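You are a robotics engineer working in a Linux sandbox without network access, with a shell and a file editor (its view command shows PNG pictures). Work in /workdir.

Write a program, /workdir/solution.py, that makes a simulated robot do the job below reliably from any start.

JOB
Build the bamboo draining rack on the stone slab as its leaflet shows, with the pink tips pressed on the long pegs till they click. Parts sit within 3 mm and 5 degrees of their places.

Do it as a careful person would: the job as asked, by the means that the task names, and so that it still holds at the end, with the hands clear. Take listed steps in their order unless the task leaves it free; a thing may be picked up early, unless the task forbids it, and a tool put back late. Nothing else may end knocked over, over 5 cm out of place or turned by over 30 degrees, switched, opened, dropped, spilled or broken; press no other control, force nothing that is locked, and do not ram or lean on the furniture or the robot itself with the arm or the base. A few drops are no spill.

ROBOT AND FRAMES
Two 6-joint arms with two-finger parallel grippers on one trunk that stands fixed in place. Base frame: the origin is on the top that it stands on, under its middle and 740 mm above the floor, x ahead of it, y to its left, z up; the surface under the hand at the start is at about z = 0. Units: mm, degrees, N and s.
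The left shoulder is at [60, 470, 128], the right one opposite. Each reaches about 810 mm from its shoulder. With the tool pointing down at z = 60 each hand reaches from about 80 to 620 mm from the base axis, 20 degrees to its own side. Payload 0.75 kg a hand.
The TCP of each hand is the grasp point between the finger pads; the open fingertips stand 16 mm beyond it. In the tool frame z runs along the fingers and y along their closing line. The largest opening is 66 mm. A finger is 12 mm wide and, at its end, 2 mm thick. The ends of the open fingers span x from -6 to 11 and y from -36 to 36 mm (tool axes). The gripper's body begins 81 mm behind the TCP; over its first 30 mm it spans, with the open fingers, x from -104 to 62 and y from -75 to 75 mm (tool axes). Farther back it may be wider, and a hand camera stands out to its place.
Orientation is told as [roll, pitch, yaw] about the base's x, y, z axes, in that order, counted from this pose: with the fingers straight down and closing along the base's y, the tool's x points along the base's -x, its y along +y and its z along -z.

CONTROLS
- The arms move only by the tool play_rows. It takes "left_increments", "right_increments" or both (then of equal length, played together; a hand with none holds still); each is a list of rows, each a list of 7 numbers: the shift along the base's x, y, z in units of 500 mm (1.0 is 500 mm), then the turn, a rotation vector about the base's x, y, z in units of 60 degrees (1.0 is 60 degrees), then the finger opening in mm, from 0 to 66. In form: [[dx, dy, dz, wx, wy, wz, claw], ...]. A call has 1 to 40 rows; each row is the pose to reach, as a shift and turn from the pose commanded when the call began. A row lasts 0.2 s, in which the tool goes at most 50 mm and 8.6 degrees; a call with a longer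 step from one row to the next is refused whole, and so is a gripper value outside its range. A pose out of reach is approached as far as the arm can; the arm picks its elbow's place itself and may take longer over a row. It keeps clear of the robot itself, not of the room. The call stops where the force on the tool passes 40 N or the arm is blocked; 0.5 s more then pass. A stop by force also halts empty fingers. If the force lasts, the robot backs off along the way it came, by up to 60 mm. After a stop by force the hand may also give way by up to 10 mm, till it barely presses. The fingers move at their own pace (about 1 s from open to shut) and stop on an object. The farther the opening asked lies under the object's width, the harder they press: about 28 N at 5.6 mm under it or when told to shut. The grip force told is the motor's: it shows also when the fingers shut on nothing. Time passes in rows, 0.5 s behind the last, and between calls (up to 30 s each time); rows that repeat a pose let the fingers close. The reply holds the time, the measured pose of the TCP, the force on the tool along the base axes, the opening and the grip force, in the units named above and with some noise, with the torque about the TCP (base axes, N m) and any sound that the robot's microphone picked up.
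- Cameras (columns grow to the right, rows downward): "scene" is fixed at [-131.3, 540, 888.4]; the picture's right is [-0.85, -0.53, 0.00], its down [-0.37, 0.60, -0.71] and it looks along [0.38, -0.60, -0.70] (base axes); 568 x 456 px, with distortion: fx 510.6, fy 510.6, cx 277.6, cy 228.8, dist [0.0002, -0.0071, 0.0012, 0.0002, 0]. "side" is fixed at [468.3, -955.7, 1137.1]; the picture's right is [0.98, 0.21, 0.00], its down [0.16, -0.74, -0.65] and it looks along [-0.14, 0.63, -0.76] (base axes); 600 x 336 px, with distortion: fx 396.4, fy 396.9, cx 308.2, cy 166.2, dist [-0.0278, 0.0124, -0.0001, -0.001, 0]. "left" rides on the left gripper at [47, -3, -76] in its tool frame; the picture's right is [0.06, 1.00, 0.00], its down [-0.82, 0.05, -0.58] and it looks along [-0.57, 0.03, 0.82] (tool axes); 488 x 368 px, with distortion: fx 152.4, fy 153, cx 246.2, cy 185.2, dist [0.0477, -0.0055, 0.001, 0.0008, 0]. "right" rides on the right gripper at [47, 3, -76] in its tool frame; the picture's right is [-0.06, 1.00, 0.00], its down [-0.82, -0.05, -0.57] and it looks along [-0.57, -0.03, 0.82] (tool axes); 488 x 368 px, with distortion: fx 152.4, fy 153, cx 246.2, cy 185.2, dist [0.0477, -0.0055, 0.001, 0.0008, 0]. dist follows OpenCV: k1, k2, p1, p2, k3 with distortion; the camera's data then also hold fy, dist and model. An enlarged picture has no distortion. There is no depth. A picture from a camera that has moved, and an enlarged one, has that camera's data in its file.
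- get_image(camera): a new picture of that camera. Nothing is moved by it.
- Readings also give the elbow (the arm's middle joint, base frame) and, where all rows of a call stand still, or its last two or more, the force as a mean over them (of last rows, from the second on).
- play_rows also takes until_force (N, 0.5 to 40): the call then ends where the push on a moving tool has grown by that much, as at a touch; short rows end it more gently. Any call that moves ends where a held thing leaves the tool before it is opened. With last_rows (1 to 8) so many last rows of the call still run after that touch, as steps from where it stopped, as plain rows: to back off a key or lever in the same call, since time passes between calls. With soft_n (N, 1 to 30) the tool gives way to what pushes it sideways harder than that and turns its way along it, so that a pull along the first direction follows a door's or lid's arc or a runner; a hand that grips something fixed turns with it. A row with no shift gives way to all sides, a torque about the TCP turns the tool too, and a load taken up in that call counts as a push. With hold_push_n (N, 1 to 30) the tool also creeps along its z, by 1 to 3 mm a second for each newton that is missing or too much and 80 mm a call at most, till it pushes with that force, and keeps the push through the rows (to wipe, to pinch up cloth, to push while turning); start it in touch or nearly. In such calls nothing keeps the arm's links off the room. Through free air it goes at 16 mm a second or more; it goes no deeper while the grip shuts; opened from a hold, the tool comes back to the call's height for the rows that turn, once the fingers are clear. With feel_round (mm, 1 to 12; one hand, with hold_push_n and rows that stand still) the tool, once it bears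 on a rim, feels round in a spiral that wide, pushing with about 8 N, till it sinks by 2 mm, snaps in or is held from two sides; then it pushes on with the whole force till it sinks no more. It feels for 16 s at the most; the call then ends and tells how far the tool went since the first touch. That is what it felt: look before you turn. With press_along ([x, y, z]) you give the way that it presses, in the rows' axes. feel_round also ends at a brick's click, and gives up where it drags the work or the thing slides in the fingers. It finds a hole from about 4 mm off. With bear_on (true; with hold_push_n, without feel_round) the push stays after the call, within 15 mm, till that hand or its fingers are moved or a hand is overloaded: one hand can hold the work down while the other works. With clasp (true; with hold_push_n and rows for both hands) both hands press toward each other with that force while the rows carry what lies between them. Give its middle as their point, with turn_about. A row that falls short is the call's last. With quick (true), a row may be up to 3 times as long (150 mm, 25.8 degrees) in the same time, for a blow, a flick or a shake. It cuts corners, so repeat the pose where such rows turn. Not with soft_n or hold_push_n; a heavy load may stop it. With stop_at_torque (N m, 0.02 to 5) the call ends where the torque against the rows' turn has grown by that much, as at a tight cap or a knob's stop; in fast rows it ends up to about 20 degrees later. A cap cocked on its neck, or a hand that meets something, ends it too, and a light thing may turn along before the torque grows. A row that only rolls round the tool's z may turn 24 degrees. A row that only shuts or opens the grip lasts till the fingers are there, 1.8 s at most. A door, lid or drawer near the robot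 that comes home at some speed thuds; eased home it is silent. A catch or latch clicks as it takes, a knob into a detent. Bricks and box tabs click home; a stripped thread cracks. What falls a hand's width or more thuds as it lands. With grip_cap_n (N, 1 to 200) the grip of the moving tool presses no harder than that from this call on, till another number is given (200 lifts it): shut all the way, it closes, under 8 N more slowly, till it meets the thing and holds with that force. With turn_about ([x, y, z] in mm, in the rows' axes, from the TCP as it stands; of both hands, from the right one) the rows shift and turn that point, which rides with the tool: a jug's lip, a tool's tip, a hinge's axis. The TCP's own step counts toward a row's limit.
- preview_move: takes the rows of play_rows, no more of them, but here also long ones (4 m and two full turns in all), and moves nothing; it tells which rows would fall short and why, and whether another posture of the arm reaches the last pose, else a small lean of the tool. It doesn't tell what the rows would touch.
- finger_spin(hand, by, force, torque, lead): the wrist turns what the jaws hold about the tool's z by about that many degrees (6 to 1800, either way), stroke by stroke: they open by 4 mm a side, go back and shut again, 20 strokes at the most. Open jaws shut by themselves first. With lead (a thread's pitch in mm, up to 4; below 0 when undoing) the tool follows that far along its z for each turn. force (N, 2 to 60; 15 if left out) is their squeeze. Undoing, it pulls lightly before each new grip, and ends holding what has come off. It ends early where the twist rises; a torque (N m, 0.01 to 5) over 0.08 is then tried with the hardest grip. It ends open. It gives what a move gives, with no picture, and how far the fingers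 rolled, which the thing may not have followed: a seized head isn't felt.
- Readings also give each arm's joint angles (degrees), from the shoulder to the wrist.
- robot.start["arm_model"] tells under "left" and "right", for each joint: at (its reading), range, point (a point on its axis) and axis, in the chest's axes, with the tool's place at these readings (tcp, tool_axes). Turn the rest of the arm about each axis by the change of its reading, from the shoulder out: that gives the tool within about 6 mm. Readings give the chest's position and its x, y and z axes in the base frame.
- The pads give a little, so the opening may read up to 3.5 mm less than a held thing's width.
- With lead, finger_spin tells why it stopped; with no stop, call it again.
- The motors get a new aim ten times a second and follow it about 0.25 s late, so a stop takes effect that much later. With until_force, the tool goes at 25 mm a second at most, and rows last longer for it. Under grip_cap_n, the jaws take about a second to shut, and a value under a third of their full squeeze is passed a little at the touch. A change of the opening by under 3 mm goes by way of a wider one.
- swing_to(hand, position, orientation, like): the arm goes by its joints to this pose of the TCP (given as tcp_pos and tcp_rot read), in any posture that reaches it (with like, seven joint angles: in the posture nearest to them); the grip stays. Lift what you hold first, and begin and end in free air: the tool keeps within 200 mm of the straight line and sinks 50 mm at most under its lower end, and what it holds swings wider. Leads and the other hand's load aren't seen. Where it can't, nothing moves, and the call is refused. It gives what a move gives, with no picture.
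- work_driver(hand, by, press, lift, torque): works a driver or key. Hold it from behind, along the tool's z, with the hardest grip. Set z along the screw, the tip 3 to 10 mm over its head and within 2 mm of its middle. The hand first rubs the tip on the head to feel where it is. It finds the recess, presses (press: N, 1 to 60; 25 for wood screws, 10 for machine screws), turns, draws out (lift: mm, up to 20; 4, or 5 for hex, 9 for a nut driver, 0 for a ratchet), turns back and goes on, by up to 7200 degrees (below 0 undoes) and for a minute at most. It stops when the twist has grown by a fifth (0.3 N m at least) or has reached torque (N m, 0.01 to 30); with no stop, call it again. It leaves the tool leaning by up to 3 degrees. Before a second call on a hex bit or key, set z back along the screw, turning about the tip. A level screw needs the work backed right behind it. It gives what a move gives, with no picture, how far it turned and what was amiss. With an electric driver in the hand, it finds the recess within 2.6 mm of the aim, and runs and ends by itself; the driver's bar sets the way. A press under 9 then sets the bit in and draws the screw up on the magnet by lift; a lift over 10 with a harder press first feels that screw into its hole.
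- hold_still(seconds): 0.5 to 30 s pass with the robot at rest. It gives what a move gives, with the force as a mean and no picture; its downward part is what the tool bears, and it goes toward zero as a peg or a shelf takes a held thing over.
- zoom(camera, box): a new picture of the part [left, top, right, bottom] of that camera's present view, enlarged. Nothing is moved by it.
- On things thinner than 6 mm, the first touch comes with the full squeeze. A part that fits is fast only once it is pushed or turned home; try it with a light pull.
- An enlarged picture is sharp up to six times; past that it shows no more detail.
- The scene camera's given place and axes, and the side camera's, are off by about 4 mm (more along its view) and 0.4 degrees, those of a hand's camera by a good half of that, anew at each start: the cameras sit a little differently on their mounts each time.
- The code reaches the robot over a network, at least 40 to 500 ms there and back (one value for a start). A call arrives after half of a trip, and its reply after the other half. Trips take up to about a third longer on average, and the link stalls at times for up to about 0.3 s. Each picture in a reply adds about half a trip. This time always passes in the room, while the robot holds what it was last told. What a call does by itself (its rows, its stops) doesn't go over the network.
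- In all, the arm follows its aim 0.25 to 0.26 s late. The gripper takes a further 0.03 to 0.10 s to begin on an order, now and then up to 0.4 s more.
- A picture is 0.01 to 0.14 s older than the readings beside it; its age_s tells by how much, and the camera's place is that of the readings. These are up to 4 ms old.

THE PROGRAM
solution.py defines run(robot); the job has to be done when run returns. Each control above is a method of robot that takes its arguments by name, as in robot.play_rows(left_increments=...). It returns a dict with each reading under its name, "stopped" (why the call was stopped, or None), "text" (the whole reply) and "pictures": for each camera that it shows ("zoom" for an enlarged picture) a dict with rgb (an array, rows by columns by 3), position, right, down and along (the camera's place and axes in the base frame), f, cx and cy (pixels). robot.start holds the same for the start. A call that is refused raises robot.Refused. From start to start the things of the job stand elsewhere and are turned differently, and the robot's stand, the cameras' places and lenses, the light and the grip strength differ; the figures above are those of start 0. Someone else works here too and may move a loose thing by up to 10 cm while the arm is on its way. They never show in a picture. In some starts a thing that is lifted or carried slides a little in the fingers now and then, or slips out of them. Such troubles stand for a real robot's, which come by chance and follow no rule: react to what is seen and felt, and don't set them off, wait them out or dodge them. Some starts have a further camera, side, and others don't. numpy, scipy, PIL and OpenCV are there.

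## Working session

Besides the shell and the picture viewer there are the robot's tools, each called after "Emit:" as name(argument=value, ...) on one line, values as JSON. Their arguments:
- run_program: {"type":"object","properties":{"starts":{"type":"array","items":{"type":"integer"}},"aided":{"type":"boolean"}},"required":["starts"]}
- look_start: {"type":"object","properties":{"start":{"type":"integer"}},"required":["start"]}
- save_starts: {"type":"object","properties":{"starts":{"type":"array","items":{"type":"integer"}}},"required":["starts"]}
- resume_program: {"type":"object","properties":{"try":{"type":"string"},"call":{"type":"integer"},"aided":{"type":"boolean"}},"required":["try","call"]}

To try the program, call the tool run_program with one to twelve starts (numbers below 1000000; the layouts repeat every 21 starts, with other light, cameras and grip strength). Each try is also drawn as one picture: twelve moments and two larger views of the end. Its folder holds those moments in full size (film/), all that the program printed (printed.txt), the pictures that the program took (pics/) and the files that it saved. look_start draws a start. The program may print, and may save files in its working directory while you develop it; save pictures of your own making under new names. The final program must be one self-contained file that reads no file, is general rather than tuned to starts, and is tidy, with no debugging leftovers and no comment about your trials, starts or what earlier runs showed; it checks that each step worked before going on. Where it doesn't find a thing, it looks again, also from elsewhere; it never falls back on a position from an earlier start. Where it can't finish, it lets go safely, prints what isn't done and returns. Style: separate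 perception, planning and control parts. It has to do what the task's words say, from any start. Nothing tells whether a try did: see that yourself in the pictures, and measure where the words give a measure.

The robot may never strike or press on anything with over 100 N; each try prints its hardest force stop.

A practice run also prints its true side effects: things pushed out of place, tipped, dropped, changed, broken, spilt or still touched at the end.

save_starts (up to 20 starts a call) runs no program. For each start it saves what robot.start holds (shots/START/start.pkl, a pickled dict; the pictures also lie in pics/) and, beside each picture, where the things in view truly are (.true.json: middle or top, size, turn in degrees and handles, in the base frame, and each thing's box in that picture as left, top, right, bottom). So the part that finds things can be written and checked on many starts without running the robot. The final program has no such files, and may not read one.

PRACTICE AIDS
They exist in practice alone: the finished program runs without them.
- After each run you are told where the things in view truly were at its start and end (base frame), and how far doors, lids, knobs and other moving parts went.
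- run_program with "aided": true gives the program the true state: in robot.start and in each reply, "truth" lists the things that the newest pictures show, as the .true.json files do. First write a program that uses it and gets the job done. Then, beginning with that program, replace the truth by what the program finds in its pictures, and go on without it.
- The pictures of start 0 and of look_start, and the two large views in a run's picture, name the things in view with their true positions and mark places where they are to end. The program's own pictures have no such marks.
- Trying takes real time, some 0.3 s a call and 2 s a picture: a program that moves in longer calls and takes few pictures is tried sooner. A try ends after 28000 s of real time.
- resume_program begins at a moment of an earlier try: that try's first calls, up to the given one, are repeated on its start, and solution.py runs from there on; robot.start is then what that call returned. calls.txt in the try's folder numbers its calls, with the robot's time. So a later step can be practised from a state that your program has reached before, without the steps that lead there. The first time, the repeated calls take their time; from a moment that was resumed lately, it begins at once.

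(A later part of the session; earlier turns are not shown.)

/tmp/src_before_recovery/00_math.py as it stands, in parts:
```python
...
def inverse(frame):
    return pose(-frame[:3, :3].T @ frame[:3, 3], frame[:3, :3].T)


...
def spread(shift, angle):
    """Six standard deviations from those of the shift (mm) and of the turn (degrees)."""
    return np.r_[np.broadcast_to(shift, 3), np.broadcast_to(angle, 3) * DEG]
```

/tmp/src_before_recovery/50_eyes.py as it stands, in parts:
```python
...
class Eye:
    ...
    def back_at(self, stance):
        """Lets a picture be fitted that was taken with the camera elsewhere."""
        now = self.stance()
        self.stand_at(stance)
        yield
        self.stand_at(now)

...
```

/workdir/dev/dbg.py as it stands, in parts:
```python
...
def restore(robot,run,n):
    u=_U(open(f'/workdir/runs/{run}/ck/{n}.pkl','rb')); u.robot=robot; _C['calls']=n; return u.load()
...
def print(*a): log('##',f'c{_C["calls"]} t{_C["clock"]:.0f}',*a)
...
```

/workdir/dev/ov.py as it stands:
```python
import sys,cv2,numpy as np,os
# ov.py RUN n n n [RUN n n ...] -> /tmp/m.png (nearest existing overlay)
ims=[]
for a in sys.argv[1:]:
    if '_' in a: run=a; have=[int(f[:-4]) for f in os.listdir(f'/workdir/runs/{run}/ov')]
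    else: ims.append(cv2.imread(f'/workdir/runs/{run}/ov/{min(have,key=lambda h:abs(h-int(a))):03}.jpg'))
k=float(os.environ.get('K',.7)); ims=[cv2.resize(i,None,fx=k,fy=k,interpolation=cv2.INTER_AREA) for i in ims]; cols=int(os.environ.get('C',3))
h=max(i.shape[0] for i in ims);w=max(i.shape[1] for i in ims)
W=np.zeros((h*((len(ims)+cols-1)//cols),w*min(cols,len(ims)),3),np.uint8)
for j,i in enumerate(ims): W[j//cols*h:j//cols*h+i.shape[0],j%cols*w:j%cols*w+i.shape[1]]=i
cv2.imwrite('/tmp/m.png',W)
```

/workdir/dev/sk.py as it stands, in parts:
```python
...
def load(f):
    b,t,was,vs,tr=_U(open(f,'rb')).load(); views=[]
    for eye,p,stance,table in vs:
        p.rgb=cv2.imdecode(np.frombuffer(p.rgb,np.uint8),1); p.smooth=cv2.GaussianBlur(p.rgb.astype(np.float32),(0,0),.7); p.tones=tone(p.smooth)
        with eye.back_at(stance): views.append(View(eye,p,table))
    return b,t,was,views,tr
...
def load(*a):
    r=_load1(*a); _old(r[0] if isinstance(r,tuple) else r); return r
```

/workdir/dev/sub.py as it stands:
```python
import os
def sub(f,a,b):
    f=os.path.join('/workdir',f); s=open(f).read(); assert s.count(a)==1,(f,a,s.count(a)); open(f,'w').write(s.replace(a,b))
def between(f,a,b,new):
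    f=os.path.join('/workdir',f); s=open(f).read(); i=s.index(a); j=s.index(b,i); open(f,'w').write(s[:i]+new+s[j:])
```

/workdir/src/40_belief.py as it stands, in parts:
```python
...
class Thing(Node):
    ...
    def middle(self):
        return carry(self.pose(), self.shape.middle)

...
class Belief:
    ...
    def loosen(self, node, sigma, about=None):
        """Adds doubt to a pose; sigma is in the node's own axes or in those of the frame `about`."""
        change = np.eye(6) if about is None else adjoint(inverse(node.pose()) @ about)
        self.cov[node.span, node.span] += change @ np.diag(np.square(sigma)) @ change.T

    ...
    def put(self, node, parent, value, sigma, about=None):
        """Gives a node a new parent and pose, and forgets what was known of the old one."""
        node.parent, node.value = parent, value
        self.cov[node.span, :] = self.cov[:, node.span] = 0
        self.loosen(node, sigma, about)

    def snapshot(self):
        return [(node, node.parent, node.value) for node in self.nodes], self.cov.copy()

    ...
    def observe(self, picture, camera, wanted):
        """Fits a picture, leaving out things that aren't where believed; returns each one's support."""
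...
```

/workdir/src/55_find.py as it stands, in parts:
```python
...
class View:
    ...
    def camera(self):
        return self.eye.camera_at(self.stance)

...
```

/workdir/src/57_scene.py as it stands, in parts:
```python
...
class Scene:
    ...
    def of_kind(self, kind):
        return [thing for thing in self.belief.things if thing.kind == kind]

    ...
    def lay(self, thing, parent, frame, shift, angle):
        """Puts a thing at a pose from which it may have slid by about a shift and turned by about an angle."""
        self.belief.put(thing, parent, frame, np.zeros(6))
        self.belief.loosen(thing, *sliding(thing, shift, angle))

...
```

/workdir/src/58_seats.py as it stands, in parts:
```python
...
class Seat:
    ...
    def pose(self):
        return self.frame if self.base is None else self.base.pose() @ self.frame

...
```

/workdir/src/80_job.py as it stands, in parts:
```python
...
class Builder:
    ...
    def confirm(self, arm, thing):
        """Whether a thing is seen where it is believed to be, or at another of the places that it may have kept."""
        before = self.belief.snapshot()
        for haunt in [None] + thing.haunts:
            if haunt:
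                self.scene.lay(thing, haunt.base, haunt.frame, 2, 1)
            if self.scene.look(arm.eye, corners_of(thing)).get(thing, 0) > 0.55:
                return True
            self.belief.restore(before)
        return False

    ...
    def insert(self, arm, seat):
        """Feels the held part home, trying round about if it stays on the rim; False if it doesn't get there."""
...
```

```bash
cd /workdir && cat src/40_belief.py; cat dev/x7.py
```

```text
# ======================================================================== perception: the filter

FAINT = 0.3


class Node:
    """Something with an uncertain pose on its parent, or in the base frame if it has none."""

    size = 6

    def __init__(self, value, parent=None):
        self.value, self.parent, self.span = value, parent, None

    def pose(self):
        return self.value if self.parent is None else self.parent.pose() @ self.value

    def shifted(self, value, change):
        return value @ from_twist(change)

    def jacobian(self, count):
        result = np.zeros((6, count)) if self.parent is None else self.parent.jacobian(count)
        result[:, self.span] = adjoint(self.pose())
        return result


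class Thing(Node):
    def __init__(self, kind, value, parent=None):
        super().__init__(value, parent)
        self.kind, self.shape = kind, SHAPES[kind]
        self.built = self.astray = self.awkward = self.doubtful = False
        self.haunts = []

    def middle(self):
        return carry(self.pose(), self.shape.middle)

    def top(self):
        """The point over its middle that is as high as the thing reaches."""
        return self.middle() + UP * (np.abs(self.pose()[2, :3]) @ self.shape.size) / 2

    def upright(self):
        """Whether it stands on its foot, on the table or in a seat."""
        return self.parent is not None or bool(self.value[2, 2] > np.cos(4 * DEG) and self.value[2, 3] < 4)


class Linkage(Node):
    """An arm's true tool pose from its read one, by the errors of its stand, its joints' zeros and their sag."""

    size = 15
    SIGMA = np.r_[spread(1.0, 0.15), np.array([0.4, 0.8, 0.8, 1.5, 1.5, 2.5, 0.06, 0.15, 0.25]) * DEG]

    def __init__(self, chain, read):
        super().__init__(np.r_[np.zeros(14), 0.45 * DEG])
        self.chain = chain
        self.stand_at(chain.joints(read))

    def stand_at(self, q):
        self.q, self.effect = q, self.effect_at(q)

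    def effect_at(self, q):
        return np.c_[np.eye(6), np.diag(self.chain.weights(q))[:, (1, 2, 4)]]

    def stand(self):
        foot = pose(self.chain.shoulder)
        return foot @ from_twist(self.value[:6]) @ inverse(foot)

    def pose(self):
        return self.stand() @ self.chain.tool(self.q + self.effect @ self.value[6:])

    def tool_at(self, q):
        return self.stand() @ self.chain.tool(q + self.effect_at(q) @ self.value[6:])

    def joints_for(self, tool):
        """The joint readings at which the tool truly has this pose."""
        q = self.chain.joints(inverse(self.stand()) @ tool)
        return q - self.effect_at(q) @ self.value[6:]

    def shifted(self, value, change):
        return value + change

    def jacobian(self, count):
        result = np.zeros((6, count))
        result[:, self.span] = np.c_[adjoint(pose(self.chain.shoulder)), self.chain.twists(self.q) @ self.effect]
        return result


class Belief:
    """All uncertain poses with their joint covariance, corrected by the edges seen in pictures."""

    def __init__(self):
        self.nodes, self.things, self.cov = [], [], np.zeros((0, 0))
        self.random = np.random.default_rng(0)

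    def add(self, node, sigma):
        start = len(self.cov)
        node.span = slice(start, start + node.size)
        self.cov = np.pad(self.cov, (0, node.size))
        self.cov[node.span, node.span] = np.diag(np.square(sigma))
        self.nodes.append(node)
        if isinstance(node, Thing):
            self.things.append(node)
        return node

    def remove(self, thing):
        keep = np.r_[:thing.span.start, thing.span.stop:len(self.cov)]
        self.cov = self.cov[np.ix_(keep, keep)]
        self.nodes.remove(thing)
        self.things.remove(thing)
        for node in self.nodes:
            if node.span.start > thing.span.start:
                node.span = slice(node.span.start - thing.size, node.span.stop - thing.size)

    def loosen(self, node, sigma, about=None):
        """Adds doubt to a pose; sigma is in the node's own axes or in those of the frame `about`."""
        change = np.eye(6) if about is None else adjoint(inverse(node.pose()) @ about)
        self.cov[node.span, node.span] += change @ np.diag(np.square(sigma)) @ change.T

    def fade(self, node, share, sigma):
        """Lets a small, changing error keep only a share of its value and take up new doubt."""
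        node.value = from_twist(share * to_twist(node.value))
        self.cov[node.span, :] *= share
        self.cov[:, node.span] *= share
        self.loosen(node, np.sqrt(1 - share ** 2) * sigma)

    def put(self, node, parent, value, sigma, about=None):
        """Gives a node a new parent and pose, and forgets what was known of the old one."""
        node.parent, node.value = parent, value
        self.cov[node.span, :] = self.cov[:, node.span] = 0
        self.loosen(node, sigma, about)

    def snapshot(self):
        return [(node, node.parent, node.value) for node in self.nodes], self.cov.copy()

    def restore(self, snapshot):
        for node, parent, value in snapshot[0]:
            node.parent, node.value = parent, value
        self.cov = snapshot[1].copy()

    def shift(self, snapshot, change):
        for node, _, value in snapshot[0]:
            node.value = node.shifted(value, change[node.span])

    def measure(self, rows, misses, sigma):
        """A linear measurement: rows times the change of the state should equal the misses."""
        gain = self.cov @ rows.T @ np.linalg.inv(rows @ self.cov @ rows.T + np.diag(np.square(sigma)))
        self.shift(self.snapshot(), gain @ misses)
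        self.cov = self.cov - gain @ rows @ self.cov

    def tie(self, thing, camera, shift, angle):
        """Notes that a thing lies about where the camera is believed to see it, wherever the camera truly is."""
        where = thing.pose()[:3, 3]
        motion = adjoint(pose(-where)) @ (thing.jacobian(len(self.cov)) - camera.jacobian(len(self.cov)))
        across = np.linalg.svd((where - camera.pose()[:3, 3])[None])[2][1:]
        self.measure(np.vstack([across @ motion[:3], motion[5]]), np.zeros(3), (shift, shift, angle * DEG))

    def edges(self, picture, camera, wanted):
        placed = [(thing.shape, thing.pose()) for thing in self.things]
        indices = [self.things.index(thing) for thing in wanted]
        edges = Edges(picture, camera.pose(), placed, indices)
        slot = np.zeros(len(placed), int)
        slot[indices] = np.arange(len(indices))
        edges.slot = slot[edges.owner]
        return edges

    def relative(self, camera, wanted, edges):
        """Rows for the things' motions against the camera, and the pixels' motions by those."""
        count = len(self.cov)
        links = np.vstack([thing.jacobian(count) for thing in wanted]) - np.tile(camera.jacobian(count), (len(wanted), 1))
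        motion = np.zeros((len(edges), 2, len(wanted), 6))
        motion[np.arange(len(edges)), :, edges.slot] = edges.motion()
        return links, motion.reshape(len(edges), 2, -1)

    def coarse(self, edges, links, motion):
        """Searches the likely range of the state for the change that lays the edges on the picture's."""
        rows = self.random.permutation(len(edges))[:260]
        moves = motion[rows].reshape(2 * len(rows), -1) @ links
        gain = self.cov @ moves.T
        power, modes = np.linalg.eigh(moves @ gain)
        reach = np.sqrt(np.maximum(power[::-1][:8], 1e-9) / len(rows))
        count = max(1, np.count_nonzero(reach > 1.2))
        modes, reach = modes[:, ::-1][:, :count], reach[:count]
        moves = (modes * reach * np.sqrt(len(rows))).astype(np.float32)
        normal = edges.normal[rows]
        weight = 1 / (0.15 + np.mean((normal @ normal.T) ** 8, 1))
        trials = self.random.normal(size=(int(np.clip(12 * reach[0] * reach[min(1, count - 1)], 200, 1500)), count)) * 1.3
        trials[0] = 0
        widths = np.geomspace(max(reach[0] / 3, 2), 1.2, 6)
        for width in widths:
            pixels = edges.pixels[rows].astype(np.float32) + (trials.astype(np.float32) @ moves.T).reshape(len(trials), -1, 2)
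            score = edges.nearness(rows, pixels, width) @ weight / weight.sum() - 0.004 * np.sum(trials ** 2, 1)
            best = trials[np.argsort(-score)[:20]]
            jitter = self.random.normal(size=(260, count)) * np.minimum(0.7 * width / reach, 0.7)
            trials = np.vstack([best, np.repeat(best, 13, 0) + jitter * self.random.uniform(0.3, 1.3, (260, 1))])
        edges.picture.maps.clear()
        return gain @ (modes @ (best[0] / (reach * np.sqrt(len(rows)))))

    def fit(self, picture, camera, wanted):
        """Corrects the state by one picture; returns the last edges and which of them were met."""
        prior, change, window = self.snapshot(), np.zeros(len(self.cov)), None
        for stage in range(4):
            edges = self.edges(picture, camera, wanted)
            if len(edges) < 6:
                self.restore(prior)
                return edges, np.zeros(len(edges), bool)
            links, motion = self.relative(camera, wanted, edges)
            rows = np.einsum("ni,nij->nj", edges.normal, motion)
            gain = self.cov @ links.T
            inner = links @ gain
            doubt = np.sqrt(np.abs(np.sum(rows @ inner * rows, 1)))
            if stage == 0 and np.percentile(doubt, 80) > 2.5:
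                change = self.coarse(edges, links, motion)
                self.shift(prior, change)
                continue
            window = 4.0 if window is None else 1.5
            offsets, strengths = edges.search(3 * window)
            base = rows @ (links @ change)
            moved, index = np.zeros(len(edges)), np.arange(len(edges))
            for step in range(4):
                gate = np.hypot(np.minimum(doubt, window * 0.55 ** step), 1.8 * edges.noise)
                merit = strengths / (1 + ((offsets - moved[:, None]) / gate[:, None]) ** 2) ** 2
                pick = merit.argmax(1)
                miss = offsets[index, pick]
                weight = merit[index, pick] / 0.8 * edges.share / (edges.noise ** 2 + 0.1 * gate ** 2)
                information = rows.T @ (rows * weight[:, None])
                solver = np.linalg.inv(np.eye(len(inner)) + information @ inner)
                change = gain @ (solver @ (rows.T @ (weight * (miss + base))))
                moved = rows @ (links @ change) - base
            self.shift(prior, change)
            if window < 2 and np.percentile(np.abs(moved), 90) < 0.8:
                break
        self.cov = self.cov - gain @ solver @ information @ gain.T
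        self.cov = (self.cov + self.cov.T) / 2
        met = np.any((strengths > 0) & (np.abs(offsets - moved[:, None]) < 0.4 + 2.2 * edges.noise[:, None]), 1)
        return edges, met

    @staticmethod
    def support(edges, met, slot):
        """The share of a thing's edges that were met, in the worst direction of the picture."""
        own = edges.slot == slot
        normal, met = edges.normal[own] * np.sqrt(edges.trust[own, None]), met[own]
        whole = normal.T @ normal + 2 * np.eye(2)
        part = normal[met].T @ normal[met] + 2 * np.average(met, weights=edges.trust[own]) * np.eye(2)
        return float(np.min(np.linalg.eigvals(np.linalg.solve(whole, part)).real))

    def observe(self, picture, camera, wanted):
        """Fits a picture, leaving out things that aren't where believed; returns each one's support."""
        prior, result = self.snapshot(), {}
        while wanted:
            edges, met = self.fit(picture, camera, wanted)
            counts = np.bincount(edges.slot, minlength=len(wanted))
            found = {thing: self.support(edges, met, i) for i, thing in enumerate(wanted) if counts[i] >= 8}
            result.update(found)
            amiss = [thing for thing, value in found.items() if value < FAINT]
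            if found and not amiss:
                break
            self.restore(prior)
            wanted = [thing for thing in found if thing not in amiss]
        return result


# drop harness
import zlib
CHANCE={'rail':.35,'bar':.5,'plate':.3,'long peg':.8,'tip':.8,'short peg':.8,'cup':.7}
_D={}
_travel=Builder.travel
def _dropping(self,arm,goal):
    if 'rng' not in _D:
        _D['rng']=rng=np.random.default_rng(zlib.crc32(self.eyes[0].wide.told.tobytes()))
        _D['plan']={k:int(rng.integers(STEPS[k])) for k,p in CHANCE.items() if rng.random()<p}; log('PLAN',_D['plan'])
    t=arm.held
    if t is None or _D['plan'].get(t.kind)!=sum(x.built for x in self.scene.of_kind(t.kind)): return _travel(self,arm,goal)
    del _D['plan'][t.kind]
    ts=route(arm,self.planner.terrain(t),moving_points(arm),attainable(arm.chain,goal))
    n=max(3,int(len(ts)*_D['rng'].uniform(.25,.95)))
    cs=arm.commands_for([arm.joints_for(x) for x in ts[:n]])
    if len(cs)>30: arm.play([arm.joints_for(x) for x in ts[:n-4]]); cs=arm.commands_for([arm.joints_for(x) for x in ts[n-4:n]])
    rows=arm.rows_to(cs+cs[-1:]*2)
    for r in rows[-5:]: r[6]=min(66,arm.width()+14)
    arm.held=None
    with suppress(Trouble): arm.send(arm.robot.play_rows,cs[-1],**{arm.side+'_increments':rows})
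    arm.anchor(arm.linkage.q); log('DROP',t.kind,f'c{_C["calls"]}',t.middle()); arm.held=t; arm.set_grip(0)
    raise Trouble('not dropped')
Builder.travel=_dropping
_frames=Search.frames
def _frames2(s,views,region):
    t=time.process_time(); r=_frames(s,views,region); _D['views']=views
    log('   frames',f'{time.process_time()-t:.1f}s',*[f'{f[:3,3].round()}{f[:3,0].round(1)}' for f in r[:3]]); return r
Search.frames=_frames2
_seek=Builder.seek
def _seek2(b,t):
    _D['views']=[]; was=t.pose(); c=_C['calls']
    try: _seek(b,t)
    finally:
        import copy
        vs=[]
        for v in _D['views']:
            p=copy.copy(v.picture); p.maps={}; p.rgb=cv2.imencode('.png',p.rgb)[1].tobytes(); p.smooth=p.tones=None; vs.append((v.eye,p,v.stance,v.table))
        for e in [a.eye for a in b.arms]+b.eyes: e.wide.maps={}
        for arm in b.arms: arm.reply={k:v for k,v in arm.reply.items() if k!='pictures'}
        os.makedirs('seek',exist_ok=True)
        with open(f'seek/{c}.pkl','wb') as f: _P(f).dump((b,t,was,vs,_truths(t.kind)))
Builder.seek=_seek2
_step=Builder.step
def _step2(b,kind):
    try: _step(b,kind)
    except Stuck as e:
        log('STUCK',kind,e); _print('stuck',kind,e)
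        if kind in('rail','bar') or any(a.held for a in b.arms): raise
        for t in b.belief.things: t.astray=False
Builder.step=_step2
```

```bash
cd /workdir && cat > /tmp/t68.py <<'E'
exec(open('/workdir/dev/sk.py').read())
b,t,was,views,tr=load('/workdir/runs/034_start68/seek/335.pkl')
holder=b.scene.of_kind('holder')[0]
print(len(views),[round(v.picture.focal[0]) for v in views])
print(tr[:4])
for lean in (0.8,2,3,4):
    for i,v in enumerate(views):
        if np.linalg.norm(v.camera()[:2,3]-was[:2,3])>220: continue
        s=b.belief.snapshot()
        b.belief.put(t,holder,inverse(holder.pose())@was,spread((.5,.5,.1),(lean,lean,.01)))
        with v.eye.back_at(v.stance): sup=v.eye.observe(v.picture,b.belief.things)
        print(lean,i,round(v.picture.focal[0]),round(sup.get(t,-1),2),t.middle().round(1),np.degrees(np.arccos(t.pose()[2,2])).round(1))
        b.belief.restore(s)
E
python3 /tmp/t68.py; K=0.9 python3 dev/ov.py 034_start68 333 334 338
```

```text
15 [152, 152, 152, 152, 152, 152, 152, 152, 152, 152, 152, 152, 152, 152, 315]
[([306.0, -379.0, 32.0], -104.0, 90), ([293.0, -359.0, 69.0], -92.0, 5), ([329.0, -361.0, 69.0], -91.0, 0), ([370.0, -362.0, 69.0], -91.0, 0)]
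0.8 0 152 0.1 [ 287.5 -360.2   68.5] 0.1
0.8 1 152 0.07 [ 287.5 -360.2   68.5] 0.1
0.8 4 152 -1 [ 287.5 -360.2   68.5] 0.1
0.8 5 152 -1 [ 287.5 -360.2   68.5] 0.1
0.8 6 152 -1 [ 287.5 -360.2   68.5] 0.1
0.8 7 152 0.32 [ 289.3 -360.9   68.5] 1.4
0.8 13 152 0.35 [ 290.5 -361.4   68.4] 2.7
0.8 14 315 0.09 [ 287.6 -360.2   68.5] 0.1
2 0 152 0.88 [ 292.6 -359.4   68.3] 4.6
2 1 152 0.11 [ 287.5 -360.2   68.5] 0.1
2 4 152 -1 [ 287.5 -360.2   68.5] 0.1
2 5 152 -1 [ 287.5 -360.2   68.5] 0.1
2 6 152 -1 [ 287.5 -360.2   68.5] 0.1
2 7 152 0.93 [ 292.4 -359.2   68.3] 4.5
2 13 152 0.39 [ 290.8 -361.6   68.4] 3.3
2 14 315 0.66 [ 292.1 -358.8   68.3] 4.9
3 0 152 0.88 [ 292.6 -359.4   68.3] 4.6
3 1 152 0.12 [ 287.5 -360.2   68.5] 0.1
3 4 152 -1 [ 287.5 -360.2   68.5] 0.1
3 5 152 -1 [ 287.5 -360.2   68.5] 0.1
3 6 152 -1 [ 287.5 -360.2   68.5] 0.1
3 7 152 0.89 [ 292.4 -359.2   68.3] 4.6
3 13 152 0.32 [ 290.9 -361.6   68.4] 3.3
3 14 315 0.98 [ 292.3 -358.8   68.3] 5.0
4 0 152 0.88 [ 292.6 -359.3   68.3] 4.7
4 1 152 0.2 [ 287.5 -360.2   68.5] 0.1
4 4 152 -1 [ 287.5 -360.2   68.5] 0.1
4 5 152 -1 [ 287.5 -360.2   68.5] 0.1
4 6 152 -1 [ 287.5 -360.2   68.5] 0.1
4 7 152 0.89 [ 292.4 -359.1   68.3] 4.6
4 13 152 0.32 [ 290.9 -361.6   68.4] 3.3
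4 14 315 0.97 [ 292.3 -358.8   68.2] 5.1
```

View /tmp/m.png

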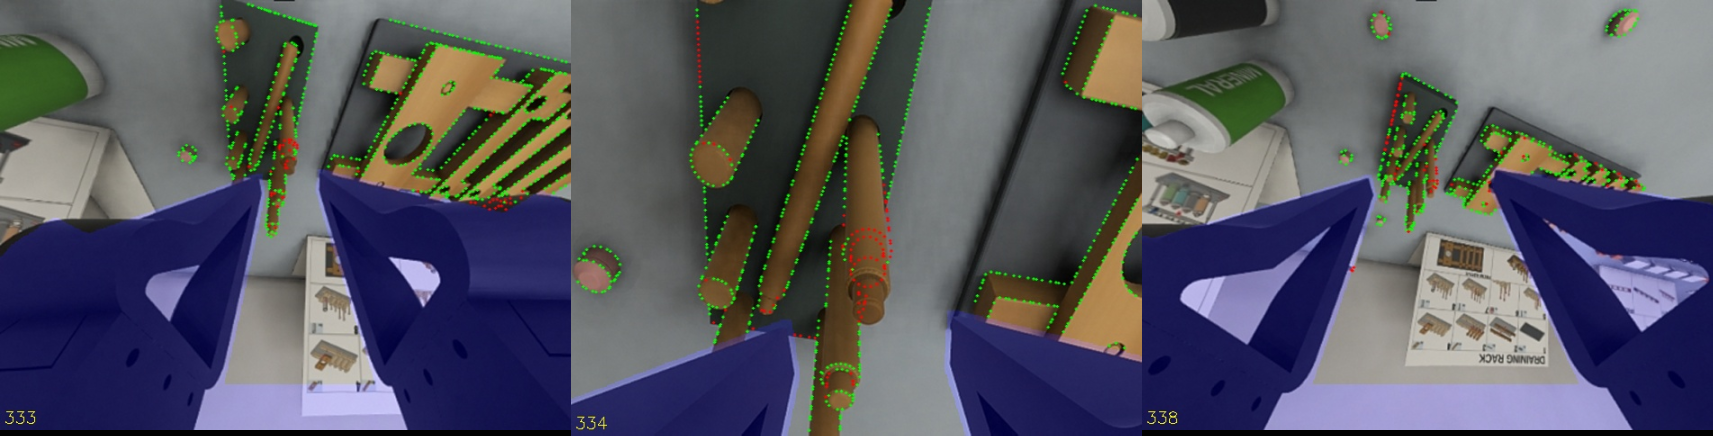

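```bash
cd /workdir && python3 - <<'E'
import sys; sys.path.insert(0,'dev')
from sub import sub
sub('src/80_job.py','''                self.scene.lay(thing, haunt.base, haunt.frame, 2, 1)
            if self.scene''','''                self.scene.lay(thing, haunt.base, haunt.frame, 2, 1)
            if thing.parent is not None and thing.kind.endswith("peg"):
                self.belief.loosen(thing, spread(0.1, (3, 3, 0)))
            if self.scene''')
E
cat src/00_math.py src/70_arm.py src/58_seats.py src/60_room.py
```

```text
"""Builds the bamboo draining rack on its slab with two soft arms and their hand cameras.

Perception fits edge models of the parts to the pictures and keeps all poses, with each arm's
calibration, in one Kalman filter. Planning picks clear, reachable grasps. Control closes the
loop over the joints' friction and feels the parts home. Units are mm, radians and N.
"""
import itertools
import re
from collections import namedtuple
from contextlib import contextmanager, suppress
from functools import cache

import cv2
import numpy as np
from scipy.spatial.transform import Rotation

cv2.setNumThreads(1)

DEG = np.pi / 180
UP = np.array([0.0, 0.0, 1.0])
TOOL_DOWN = np.diag([-1.0, 1.0, -1.0])


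# ======================================================================== poses

def unit(v):
    return v / np.maximum(np.linalg.norm(v, axis=-1, keepdims=True), 1e-9)


def wrap(angle):
    return (angle + np.pi) % (2 * np.pi) - np.pi


def skew(v):
    return np.array([[0, -v[2], v[1]], [v[2], 0, -v[0]], [-v[1], v[0], 0]])


def turn(rotvec):
    return cv2.Rodrigues(np.asarray(rotvec, float).reshape(3, 1))[0]


def turn_of(matrix):
    return Rotation.from_matrix(matrix).as_rotvec()


def pose(position=(0, 0, 0), rotation=None):
    result = np.eye(4)
    result[:3, 3] = position
    if rotation is not None:
        result[:3, :3] = rotation
    return result


def flat(x, y, z=0.0, yaw=0.0):
    return pose((x, y, z), turn(UP * yaw))


def yaw_of(frame):
    return np.arctan2(frame[1, 0], frame[0, 0])


def inverse(frame):
    return pose(-frame[:3, :3].T @ frame[:3, 3], frame[:3, :3].T)


def from_twist(twist):
    return pose(twist[:3], turn(twist[3:]))


def to_twist(frame):
    return np.r_[frame[:3, 3], turn_of(frame[:3, :3])]


def carry(frame, points):
    return np.asarray(points, float) @ frame[:3, :3].T + frame[:3, 3]


def adjoint(frame):
    """Maps a small motion in the frame's own axes to one about the base's origin."""
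    result = np.zeros((6, 6))
    result[:3, :3] = result[3:, 3:] = frame[:3, :3]
    result[:3, 3:] = skew(frame[:3, 3]) @ frame[:3, :3]
    return result


def spread(shift, angle):
    """Six standard deviations from those of the shift (mm) and of the turn (degrees)."""
    return np.r_[np.broadcast_to(shift, 3), np.broadcast_to(angle, 3) * DEG]


# ======================================================================== control: one arm

FRICTION = np.array([0.27, 0.7, -0.6, 0.7, 0.3, 0.45]) * DEG
STIFFNESS = np.array([100e3, 245e3, 210e3, 200e3, 75e3, 100e3])
ROW_SHIFT, ROW_TURN, MOST_ROWS = 45.0, 8.0 * DEG, 40


class Trouble(Exception):
    """A step didn't work out."""


def reading(reply, side):
    rotation = Rotation.from_euler("xyz", reply[side + "_tcp_rot"], degrees=True).as_matrix()
    return pose(reply[side + "_tcp_pos"], rotation @ TOOL_DOWN)


def shaking(sizes):
    """Joint offsets that swing to and fro across the friction band, so that the joints follow their aim."""
    return (np.asarray(sizes) * (-1.0) ** np.arange(len(sizes))[::-1])[:, None] * FRICTION


class Sag:
    """Learns how far each joint's command has to lie from its aim: a small offset and a part due to weight."""

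    def __init__(self, chain):
        self.chain = chain
        self.value = np.tile([0, -0.14 * DEG], (6, 1))
        self.cov = np.tile(np.diag(np.square([0.08 * DEG, 0.04 * DEG])), (6, 1, 1))

    def features(self, q):
        return np.c_[np.ones(6), self.chain.weights(q)]

    def at(self, q):
        return np.sum(self.value * self.features(q), 1)

    def learn(self, q, miss):
        features = self.features(q)
        lever = np.einsum("jab,jb->ja", self.cov, features)
        gain = lever / (np.sum(lever * features, 1) + (0.11 * DEG) ** 2)[:, None]
        self.value += gain * np.clip(miss, -0.4 * DEG, 0.4 * DEG)[:, None]
        self.cov -= gain[:, :, None] * lever[:, None, :]
        self.cov[:, 0, 0] += (0.015 * DEG) ** 2


class Arm:
    """Drives one soft arm to true poses."""

    SETTLE = np.linspace(1.7, 0.5, 10)

    def __init__(self, robot, belief, side):
        self.robot, self.side = robot, side
        self.chain = Chain(robot.start["arm_model"][side], np.array(robot.start["chest position"]))
        self.command = reading(robot.start, side)
        self.eye = HandEye(robot, belief, side, self.chain, self.command)
        self.hand, self.linkage, self.sag = self.eye.hand, self.eye.linkage, Sag(self.chain)
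        self.reply, self.grip, self.held = robot.start, WIDE_OPEN, None
        self.aim, self.trim, self.clicked = self.linkage.q, np.zeros(6), False

    def tool(self):
        return self.hand.pose()

    def width(self):
        return self.reply[self.side + "_grip_width"]

    def lost_hold(self):
        return self.held is not None and self.width() < girth(self.held.shape, inverse(self.held.value)) - 5

    def joints_for(self, tool):
        return self.linkage.joints_for(tool @ inverse(self.hand.value))

    def tool_at(self, q):
        return self.linkage.tool_at(q) @ self.hand.value

    def command_for(self, q):
        return self.chain.tool(q + self.sag.at(q))

    def bearing(self, point, force):
        """The joint offsets that make the arm push with a force at a point."""
        return self.chain.twists(self.linkage.q).T @ np.r_[force, np.cross(point, force)] / STIFFNESS

    def commands_for(self, joints):
        """The poses to command for these joint readings, with further ones between those that lie far apart."""
        commands, last = [], self.chain.joints(self.command)
        for aim in joints:
            q = aim + self.sag.at(aim) + self.trim
            step = to_twist(inverse(self.chain.tool(last)) @ self.chain.tool(q))
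            count = int(max(np.linalg.norm(step[:3]) / ROW_SHIFT, np.linalg.norm(step[3:]) / ROW_TURN) * 1.1) + 1
            commands += [self.chain.tool(last + (q - last) * (i + 1) / count) for i in range(count)]
            last = q
        return commands

    def rows_to(self, commands):
        """Rows for the given poses, with the turn counted on past half a round."""
        rows, turned = [], np.zeros(3)
        for command in commands:
            short = turn_of(command[:3, :3] @ self.command[:3, :3].T)
            turned = min(short, short - 2 * np.pi * unit(short), key=lambda way: np.linalg.norm(way - turned))
            rows.append(np.r_[(command[:3, 3] - self.command[:3, 3]) / 500, turned / (60 * DEG), self.grip].tolist())
        return rows

    def reaches(self, tool):
        """Asks the robot whether it would go all the way down to a true pose, with a little to spare."""
        above = [self.joints_for(attainable(self.chain, tool, height)) for height in range(124, 39, -12)]
        last = [self.joints_for(raised(tool, height)) for height in range(24, -5, -4)] + shaking([1.8] * 8)
        lead = self.commands_for(above[:1])
        rows = self.rows_to(lead[::-(len(lead) // 20 + 1)][::-1] + [self.command_for(q) for q in above[1:] + list(last)])
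        try:
            short = self.robot.preview_move(**{self.side + "_increments": rows}).get(self.side + " hand would fall short")
        except self.robot.Refused:
            return True
        return all(int(row) < len(rows) - 10 for row in re.findall(r"\d+", str(short).split("(")[0]))

    def send(self, control, command, **arguments):
        """Makes one call that is to end with the given pose commanded, and takes in the reply."""
        try:
            self.reply = control(**arguments)
        except self.robot.Refused as refusal:
            raise Trouble(f"a move of the {self.side} arm was refused: {refusal}") from refusal
        self.command = command
        self.clicked |= any(sound in self.reply["text"] for sound in ("snap", "click"))
        self.eye.follow(reading(self.reply, self.side), self.width())
        if self.reply["stopped"]:
            raise Trouble(f"the {self.side} arm was stopped: {self.reply['stopped']}")
        if self.lost_hold():
            raise Trouble(f"the {self.held.kind} has slipped out of the fingers")
        if "out of reach" in self.reply["text"]:
            raise Trouble(f"the {self.side} arm fell short on its way")

    def play(self, joints):
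        """Commands these joint readings, one a row."""
        joints = np.clip(joints, *(self.chain.limits + (2 * DEG, -2 * DEG)).T)
        commands, self.aim = self.commands_for(joints), joints[-1]
        while commands:
            rows = list(itertools.takewhile(lambda row: np.linalg.norm(row[3:6]) * 60 < 160, self.rows_to(commands[:MOST_ROWS])))
            self.send(self.robot.play_rows, commands[len(rows) - 1], **{self.side + "_increments": rows})
            commands = commands[len(rows):]

    def anchor(self, q):
        """Sets the command outright: rows only add to it, so a stop or a shortfall leaves it unknown."""
        self.command, self.aim, self.trim = self.command_for(q), q, np.zeros(6)
        angles = Rotation.from_matrix(self.command[:3, :3] @ TOOL_DOWN).as_euler("xyz", degrees=True)
        self.send(self.robot.swing_to, self.command, hand=self.side, position=self.command[:3, 3].tolist(),
                  orientation=angles.tolist(), like=self.reply[self.side + "_joint angles"])

    def follow(self, tools):
        """Goes through true poses in free air."""
        self.play([self.joints_for(tool) for tool in tools])
        if np.linalg.norm((self.tool() - self.tool_at(self.aim))[:3, 3]) > 18:
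            raise Trouble(f"the {self.side} arm fell short of its aim")
        self.anchor(self.aim)

    def glide(self, tool, step=8.0, settle=True):
        """A short, straight move with the friction shaken out on the way; to settle, the shaking dies down slowly."""
        start = self.tool()
        twist = to_twist(inverse(start) @ tool)
        count = int(max(np.linalg.norm(twist[:3]) / step, np.linalg.norm(twist[3:]) / (3 * DEG))) + 1
        joints = [self.joints_for(start @ from_twist(twist * (i + 1) / count)) for i in range(count)]
        sizes = np.r_[np.full(count, 1.5), self.SETTLE[:len(self.SETTLE) * settle], 0]
        self.play(np.array(joints + [joints[-1]] * (len(sizes) - count)) + shaking(sizes))
        if settle and np.abs(self.aim - self.linkage.q).max() < 0.8 * DEG:
            self.sag.learn(self.aim, self.aim - self.linkage.q)

    def correct(self):
        """Offsets the commands of the joints that stay well off their aims, till the arm next travels."""
        miss = self.aim - self.linkage.q
        self.trim += np.where(np.abs(miss) > 0.2 * DEG, 0.6 * np.clip(miss, -0.8 * DEG, 0.8 * DEG), 0)

        self.grip = float(opening)
        self.play([self.aim] * 3)

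    def relax(self):
        """Takes the push out of the joints."""
        self.play([self.linkage.q] * 2)

# ======================================================================== planning: the leaflet

STEPS = {"rail": 2, "bar": 4, "plate": 1, "long peg": 4, "tip": 4, "short peg": 4, "cup": 1}
TIP_SEAT = LONG_PEG - SPIGOT + 1.2


class Seat:
    """Where a part belongs, as a pose on another thing or on the table, and how deep it goes in after its first touch."""

    def __init__(self, kind, base, frame, depth):
        self.kind, self.base, self.frame, self.depth, self.part = kind, base, frame, depth, None
        reach = {"rail": PIN_X, "bar": GAUGE, "plate": GAUGE}.get(kind, 0)
        self.keys = np.array([(-reach, 0, 0), (reach, 0, 0)])

    def pose(self):
        return self.frame if self.base is None else self.base.pose() @ self.frame

    def spun(self, spin):
        return Seat(self.kind, self.base, self.frame @ flat(0, 0, 0, spin), self.depth)

    def way(self, thing, aside=(0, 0)):
        """The tool's pose, by the height left to go, that brings a held part down into the seat or a little aside of it."""
        return lambda height: flat(*aside, height) @ self.pose() @ inverse(thing.value)

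    def miss(self, thing):
        """How far the part's mating points lie beside and above their places."""
        off = carry(inverse(self.pose()) @ thing.pose(), self.keys) - self.keys
        return np.linalg.norm(off[:, :2], axis=1).max(), off[:, 2].max()


def empty_holes(kind, holder, scene):
    pegs = scene.family(holder)[1:]
    return [Seat(kind, holder, hole, HOLDER_TOP - HOLDER_FLOOR) for hole in HOLDER_HOLES
            if all(np.linalg.norm((peg.value - hole)[:3, 3]) > 10 for peg in pegs)]


def seats_for(kind, scene):
    slab, rail_top = scene.of_kind("slab")[0], SLAB_TOP + RAIL_HEIGHT
    bar_foot = SLAB_TOP + NOTCH_FLOOR - BAR_LAP
    if kind == "rail":
        return [Seat(kind, slab, flat(0, y, SLAB_TOP), PIN_HEIGHT) for y in (-GAUGE, GAUGE)]
    if kind == "bar":
        return [Seat(kind, slab, flat(x, 0, bar_foot, np.pi / 2), rail_top - bar_foot) for x in NOTCHES]
    if kind == "plate":
        return [Seat(kind, slab, flat(DOWEL_X, 0, rail_top, np.pi / 2), DOWEL_HEIGHT)]
    if kind == "tip":
        return [Seat(kind, peg, flat(0, 0, TIP_SEAT), LONG_PEG - TIP_SEAT) for peg in scene.of_kind("long peg") if peg.built]
    if kind == "cup":
        return [Seat(kind, slab, flat(DOWEL_X, 0, SLAB_TOP), RAIL_HEIGHT + PLATE_HEIGHT)]
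    return [Seat(kind, slab, flat(x, y, PEG_FOOT), bar_foot + BAR_HEIGHT - PEG_FOOT)
            for x in (NOTCHES[:2] if kind == "long peg" else NOTCHES[2:]) for y in (-GAUGE, GAUGE)]

# ======================================================================== planning: room to move

def finger_points():
    """One finger in slices, in tool axes, with y counted from its pad."""
    levels, slices = (-81, -57, -42, FINGERTIP_Z), []
    bounds = ((-27.5, -27.5, -22, -1), (7, 7, 5.8, 0), (24, 24, 24.5, 9), (42, 32.5, 31.5, 2))
    for z in (FINGERTIP_Z, 8, 0, -10, -20, -31, -42, -57, -70):
        x0, y0, x1, y1 = (np.interp(z, levels, bound) for bound in bounds)
        slices.append(box_points((x0, y0, z), (x1, y1, z), 8))
    return np.vstack(slices)


HIGHEST = 330.0
FINGER_POINTS = finger_points()
BODY_POINTS = np.vstack([box_points((-23, -76, -98), (23, 76, -74), 12), box_points((23, -11, -93), (63, 11, -71), 11),
                         carry(pose((-82.5, 0, -102), turn((0, 24 * DEG, 0))), box_points((-23, -22, -24), (23, 22, 0), 12)),
                         box_points((-60, -22, -134), (-36, 22, -110), 12), box_points((-36, -24, -134), (-24, 24, -80), 14),
                         box_points((-42, -42, -230), (42, 42, -134), 28)])


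def gripper_points(opening):
    finger = FINGER_POINTS + (0, opening / 2, 0)
    return np.vstack([finger, finger * (1, -1, 1), BODY_POINTS])


def raised(frame, height):
    return pose(UP * height) @ frame


# The radius, by height, that the robot keeps clear of the open gripper round an arm's base.
BASE_HEIGHTS, BASE_RADII = (55, 76, 89, 92, 165, 200), (90, 132, 132, 60, 60, 0)
OPEN_GRIPPER = gripper_points(WIDE_OPEN)


def intrusion(chain, tool, leeway=0):
    """How far the gripper, up to the leeway higher or lower, reaches into the space round the arm's base."""
    points = carry(tool, OPEN_GRIPPER)
    heights = np.clip(np.mean(BASE_HEIGHTS[1:3]), points[:, 2] - leeway, points[:, 2] + leeway)
    return np.max(np.interp(heights, BASE_HEIGHTS, BASE_RADII) - np.linalg.norm(points[:, :2] - chain.shoulder[:2], axis=1))


def attainable(chain, tool, lift=0):
    """A pose raised by the lift, and moved level till it is neither too near the arm's base nor too far from it."""
    tool, outward = raised(tool, lift), unit((tool[:3, 3] - chain.shoulder) * (1, 1, 0))
    for _ in range(2):
        tool = pose(outward * max(intrusion(chain, tool, np.clip(lift, 0, 20)) + 8, 0)) @ tool
    return chain.within_reach(tool)


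class Terrain:
    """The height of everything on the table, on a grid, grown sideways by several margins."""

    MARGINS, WEIGHTS = (3, 6, 9, 15, 24), np.array([20, 5, 2, 0.7, 0.3])

    def __init__(self, solids, clutter):
        height = np.maximum(height_map(solids), clutter)
        self.grown = np.array([cv2.dilate(height, disc(margin / CELL)) for margin in self.MARGINS])

    def depths(self, points):
        """For each margin, how far the lowest of the points lies under the terrain."""
        rows, columns = cells_of(points)
        return np.max(self.grown[:, rows, columns] - points[:, 2], 1)

    def crowding(self, points):
        """Nought where the points have room, more as they come near things or into them."""
        return float(self.WEIGHTS @ np.clip(self.depths(points) / 12, 0, 3))

    def lift(self, points):
        """How far the points have to rise to pass well over everything."""
        return float(self.depths(points)[-1]) + 16


def route(arm, terrain, points, goal):
    """True tool poses to a goal: straight up, across above everything, straight down."""
    start = arm.tool()
    first, last = arm.joints_for(start), arm.joints_for(goal)
    sweep = np.linalg.norm(carry(goal, points) - carry(start, points), axis=1).max()
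    count = int(max(sweep / 36, np.abs(last - first).max() / (7 * DEG))) + 1
    tools = [start] + [arm.tool_at(first + (last - first) * i / count) for i in range(1, count)] + [goal]
    for _ in range(2):
        level = min(max(tool[2, 3] + terrain.lift(carry(tool, points)) for tool in tools), HIGHEST)
        tools = [attainable(arm.chain, tool, max(level - tool[2, 3], 0)) for tool in tools]
    return rise(arm, start, tools[0][2, 3]) + tools + rise(arm, goal, tools[-1][2, 3])[::-1] + [goal]


def rise(arm, tool, level):
    """Poses from just above the tool's up to a level, in steps that start gently."""
    height = level - tool[2, 3]
    steps = [step for step in (6, 16, 32, 52, 74, 98, 125, 160, 200, 240, 280) if step < height] + [height] * int(height > 3)
    return [attainable(arm.chain, tool, step) for step in steps]
```

```bash
cd /workdir && cat dev/mk.sh; cat dev/x6.py; cat dev/dbg.py
```

```text
#!/bin/bash
# mk.sh [extra files]: build solution.py from src plus experiment files
cd /workdir; cat src/*.py "$@" > solution.py; python3 -m py_compile solution.py && wc -l solution.py

RESUME=None
STOP=0
class _Stop(BaseException): pass
def _maybe(b,*a):
    _C['n']=_C.get('n',0)+1
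    if STOP and _C['n']>STOP: raise _Stop()
_wrap(Builder,'advance',_maybe)
_run,_Builder=run,Builder
def _builder(robot):
    b=_C['B']=restore(robot,*RESUME) if RESUME else _Builder(robot)
    if RESUME: Builder.survey=lambda s:None
    return b
def run(robot):
    robot=Count(robot); b=_builder(robot)
    try:
        try: b.survey(); b.build()
        except (Trouble,Stuck) as reason: _print('giving up:',reason); b.recover(f'giving up {reason}')
        b.finish()
    except _Stop: pass
    except Exception: log(traceback.format_exc()); _print(traceback.format_exc()[-100:])
    summary(b)

import pickle,os,time,traceback,io
np.set_printoptions(precision=2,suppress=True,linewidth=170)
_LOG=open('log.txt','w',buffering=1); _N=[0]; _C={'calls':0,'clock':0,'truth':None,'B':None}
def log(*a): _LOG.write(" ".join(map(str,a))+"\n")
def tw(T): return to_twist(T)/spread(1,1)
def truth_of(things):
    out=[];pegs=[]
    for t in things:
        n=t['name'];c=t['centre'];y=t['yaw']*DEG
        kind={'drip slab':'slab','notched rail':'rail','cross bar':'bar','cup plate':'plate','chopstick cup':'cup','peg tip':'tip'}.get(n,n)
        if kind not in SHAPES: continue
        if kind in('bar','plate'): y+=np.pi/2
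        out.append([kind,flat(c[0],c[1],t['foot_top_z'][0],y)])
        if 'peg' in kind: pegs.append((c[0],c[1],y))
    if len(pegs)==8:
        m=np.mean(pegs,0); out.append(['holder',flat(m[0],m[1],0,m[2]+np.pi/2)])
    return out
_STD=('clock','left','right','chest')
class Count:
    def __init__(s,r): s.r=r; s.start=r.start; s.Refused=r.Refused
    def __getattr__(s,n):
        def f(**k):
            r=getattr(s.r,n)(**k); _C['calls']+=1; _C['clock']=r.get('clock',_C['clock'])
            if r.get('truth') and n!='play_rows': _C['truth']=r['truth']
            if n=='preview_move': _C['pv']=[v for k,v in r.items() if 'short' in k]
            if n in('play_rows','swing_to'):
                extra=[l for l in r['text'].split('\n') if l and (not l.startswith(_STD) or 'reach' in l or 'short' in l) and not l.startswith('stops so far')]
                if extra or r['stopped']: log('   !!',_C['calls'],r['stopped'],extra)
            return r
        return f
_obs=Eye.observe
def _observe(self,picture,things,*a,**k):
    if _C.get('quiet'): return _obs(self,picture,things)
    things=list(things); t=time.process_time(); r=_obs(self,picture,things,*a,**k); t=time.process_time()-t
    _N[0]=_C['calls']; k=1.3
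    im=cv2.resize(picture.rgb,None,fx=k,fy=k,interpolation=cv2.INTER_CUBIC)
    m=cv2.resize(picture.hidden,None,fx=k,fy=k,interpolation=cv2.INTER_NEAREST)>0
    im[m,2]=np.minimum(im[m,2].astype(int)+60,255)
    things=[x for x in things if x in self.belief.things]
    e=self.belief.edges(picture,self.node,things) if things else []
    if len(e):
        off,st=e.search(4); met=np.any((st>0)&(np.abs(off)<.4+2.2*e.noise[:,None]),1)
        for px,ok in zip(e.pixels,met): cv2.circle(im,tuple((((px+.5)*k-.5)*16).astype(int)),16,(0,255,0) if ok else (255,0,0),-1,cv2.LINE_AA,4)
    cv2.putText(im,str(_N[0]),(4,im.shape[0]-8),0,.6,(255,255,0))
    os.makedirs('ov',exist_ok=True); cv2.imwrite(f'ov/{_N[0]:03}.jpg',im[...,::-1])
    short={'long peg':'L','short peg':'S'}
    log(f'    look {_N[0]} {self.name[0]} f{picture.focal[0]:.0f} {t:.1f}s',' '.join(f'{short.get(x.kind,x.kind[:2])}{min(9,int(v*10))}' for x,v in r.items()))
    return r
Eye.observe=_observe
def _true_err(thing):
    if not _C['truth']: return ''
    c=carry(thing.pose(),thing.shape.middle); best=None
    for t in _C['truth']:
        if {'drip slab':'slab','notched rail':'rail','cross bar':'bar','cup plate':'plate','chopstick cup':'cup','peg tip':'tip'}.get(t['name'],t['name'])==thing.kind:
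            d=np.array(t['centre'][:2])-c[:2]
            if best is None or np.hypot(*d)<np.hypot(*best[0]): best=(d,t['foot_top_z'])
    return '' if best is None else f'true-belief {best[0]} z{best[1]}'
def _state():
    b=_C['B']; arm=b.busy
    if arm is None: return ''
    s=f'w{arm.width():.1f} F{np.round(arm.reply.get(arm.side+"_mean force",arm.reply[arm.side+"_wrist_force"]))}'
    if arm.held and _C.get('seat'): s+=f' err{tw(inverse(_C["seat"].pose())@arm.held.pose())}'
    else: s+=f' off{(arm.tool()[:3,3]-arm.tool_at(arm.aim)[:3,3])}'
    return s
def _wrap(cls,name,before=None,after=None):
    raw=cls.__dict__[name]; static=isinstance(raw,staticmethod); f=raw.__func__ if static else raw
    def g(*a,**k):
        if before: before(*a,**k)
        r=f(*a,**k)
        if after: after(r,*a,**k)
        return r
    setattr(cls,name,staticmethod(g) if static else g)
def _mv(m): return f'{m.arm.side} {m.thing.kind} at {m.thing.pose()[:3,3].round()} cost {m.cost:.1f} tilt {np.arccos(-m.grasp[2,2])/DEG:.0f} yaw {yaw_of(m.thing.pose()@m.grasp@pose(rotation=TOOL_DOWN))/DEG:.0f} spin {m.spin/DEG:.0f}'
_wrap(Planner,'pick_grasp',lambda s,m:_C.update(move=m))
_wrap(Builder,'pick',lambda s,a,t,g:(_C.update(seat=None),log(f'PICK c{_C["calls"]} t{_C["clock"]:.0f}',_mv(_C['move']),f'aside {carry(inverse(g),t.shape.middle)[1]:.0f} at {carry(g,FINGERTIP).round()} tool {(t.pose()@g)[2,:3]}')),lambda r,s,a,t,g:log('  held',tw(t.value@g),_state()))
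_wrap(Builder,'line_up',lambda s,a,seat:(_C.update(seat=seat),log(' INSERT',seat.frame[:3,3],f'stretch {a.chain.stretch(a.tool()):.2f}',_state())))
_wrap(Builder,'insert',None,lambda r,s,a,seat:log('  inserted',r,_state(),'tool',(a.held.pose()-seat.pose())[:3,3]@a.tool()[:3,:3]))
_wrap(Builder,'examine',None,lambda r,s,p:log(' EXAMINED',p.middle(),p.pose()[:3,2],p.doubtful))
_wrap(Builder,'release',None,lambda r,*a:log('  released'))
_wrap(Builder,'set_down',lambda s,a,f:log(' SETDOWN',f.frame[:3,3],yaw_of(f.frame)/DEG))
_wrap(Builder,'lower',None,lambda r,arm,g,a,b,p:log(f'   lower {b}',_state()))
_wrap(Builder,'feel_round',None,lambda r,*a:log('   feel',_state()))
_wrap(Arm,'glide',None,lambda r,*a,**k:log('   glide',_state(),'dq',(a[0].aim-a[0].linkage.q)/DEG))
def _played(r,arm,j):
    if _C.get('pressing'): log('   press',_state(),(arm.aim-arm.linkage.q)/DEG)
_wrap(Arm,'play',None,_played)
_wrap(Builder,'press',lambda *a:_C.update(pressing=1),lambda *a:_C.update(pressing=0))
_put=Belief.put
def _put2(self,node,parent,value,*a,**k):
    if parent is not None and node.parent is parent and isinstance(parent,Thing): log('  RESULT',node.kind,tw(inverse(value)@node.value),_true_err(node))
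    _put(self,node,parent,value,*a,**k)
Belief.put=_put2
class _P(pickle.Pickler):
    def persistent_id(s,o):
        if isinstance(o,Count): return ('robot',0)
        if isinstance(o,np.ndarray) and o.ndim==3 and o.size>3e5: return ('none',0)
        if isinstance(o,Shape): return ('shape',[k for k,v in SHAPES.items() if v is o][0])
        if isinstance(o,type) and globals().get(o.__name__) is o: return ('cls',o.__name__)
class _U(pickle.Unpickler):
    def persistent_load(s,p): return {'none':lambda:None,'robot':lambda:s.robot,'shape':lambda:SHAPES[p[1]],'cls':lambda:globals()[p[1]]}[p[0]]()
def checkpoint(b,*a):
    os.makedirs('ck',exist_ok=True)
    for e in [a.eye for a in b.arms]+b.eyes: e.wide.maps={}
    for arm in b.arms: arm.reply={k:v for k,v in arm.reply.items() if k!='pictures'}
    with open(f'ck/{_C["calls"]}.pkl','wb') as f: _P(f).dump(b)
    log(f'== checkpoint {_C["calls"]} {a[0]}')
def restore(robot,run,n):
    u=_U(open(f'/workdir/runs/{run}/ck/{n}.pkl','rb')); u.robot=robot; _C['calls']=n; return u.load()
_wrap(Builder,'advance',checkpoint)
_wrap(Scene,'merit',lambda *a:_C.update(quiet=1),lambda r,s,root,f,v,fl:_C.update(quiet=0) or log('   merit',root.kind,root.middle(),root.pose()[2,:3] if fl else '',r))
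_wrap(Builder,'seek',lambda s,t:log('SEEK',t.kind,t.pose()[:3,3],_truths(t.kind)),lambda r,s,t:log(' FOUND',t.middle(),t.pose()[2,:3],_truths(t.kind)))
def _surveyed(r,b):
    log('SURVEYED missing',b.scene.missing(COUNTS)); im=cv2.applyColorMap(np.clip(b.planner.terrain().grown[0],0,255).astype(np.uint8),cv2.COLORMAP_JET); cv2.imwrite('terrain.png',im[::-1,::-1])
_wrap(Builder,'survey',None,_surveyed)

_NAMES={'slab':'drip slab','rail':'notched rail','bar':'cross bar','plate':'cup plate','cup':'chopstick cup','tip':'peg tip','holder':'short peg'}
def _truths(kind): return [(t['centre'],t['yaw'],t['tilt']) for t in _C['truth'] or [] if t['name']==_NAMES.get(kind,kind)]
_print=print
def print(*a): log('##',f'c{_C["calls"]} t{_C["clock"]:.0f}',*a)
_wrap(Builder,'recover',lambda s,t:log('  recover',_state()))
_wrap(Arm,'reaches',None,lambda r,s,t:r or log('   BARRED',s.side,t[:3,3],_C.get('pv')))
_wrap(Builder,'sight_held',lambda s,a,*k:_C.update(was=a.held.value),lambda r,s,a,p,sl:log(f'   SIGHT{len(sl)} {a.held.kind} {r[0]:.2f} slid',tw(_C['was']@pose(inverse(_C['was'])[:3,3])@inverse(a.held.value@pose(inverse(_C['was'])[:3,3])))))
def summary(b): _print('open:',b.undone(),_C['calls'],round(_C['clock']))
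```

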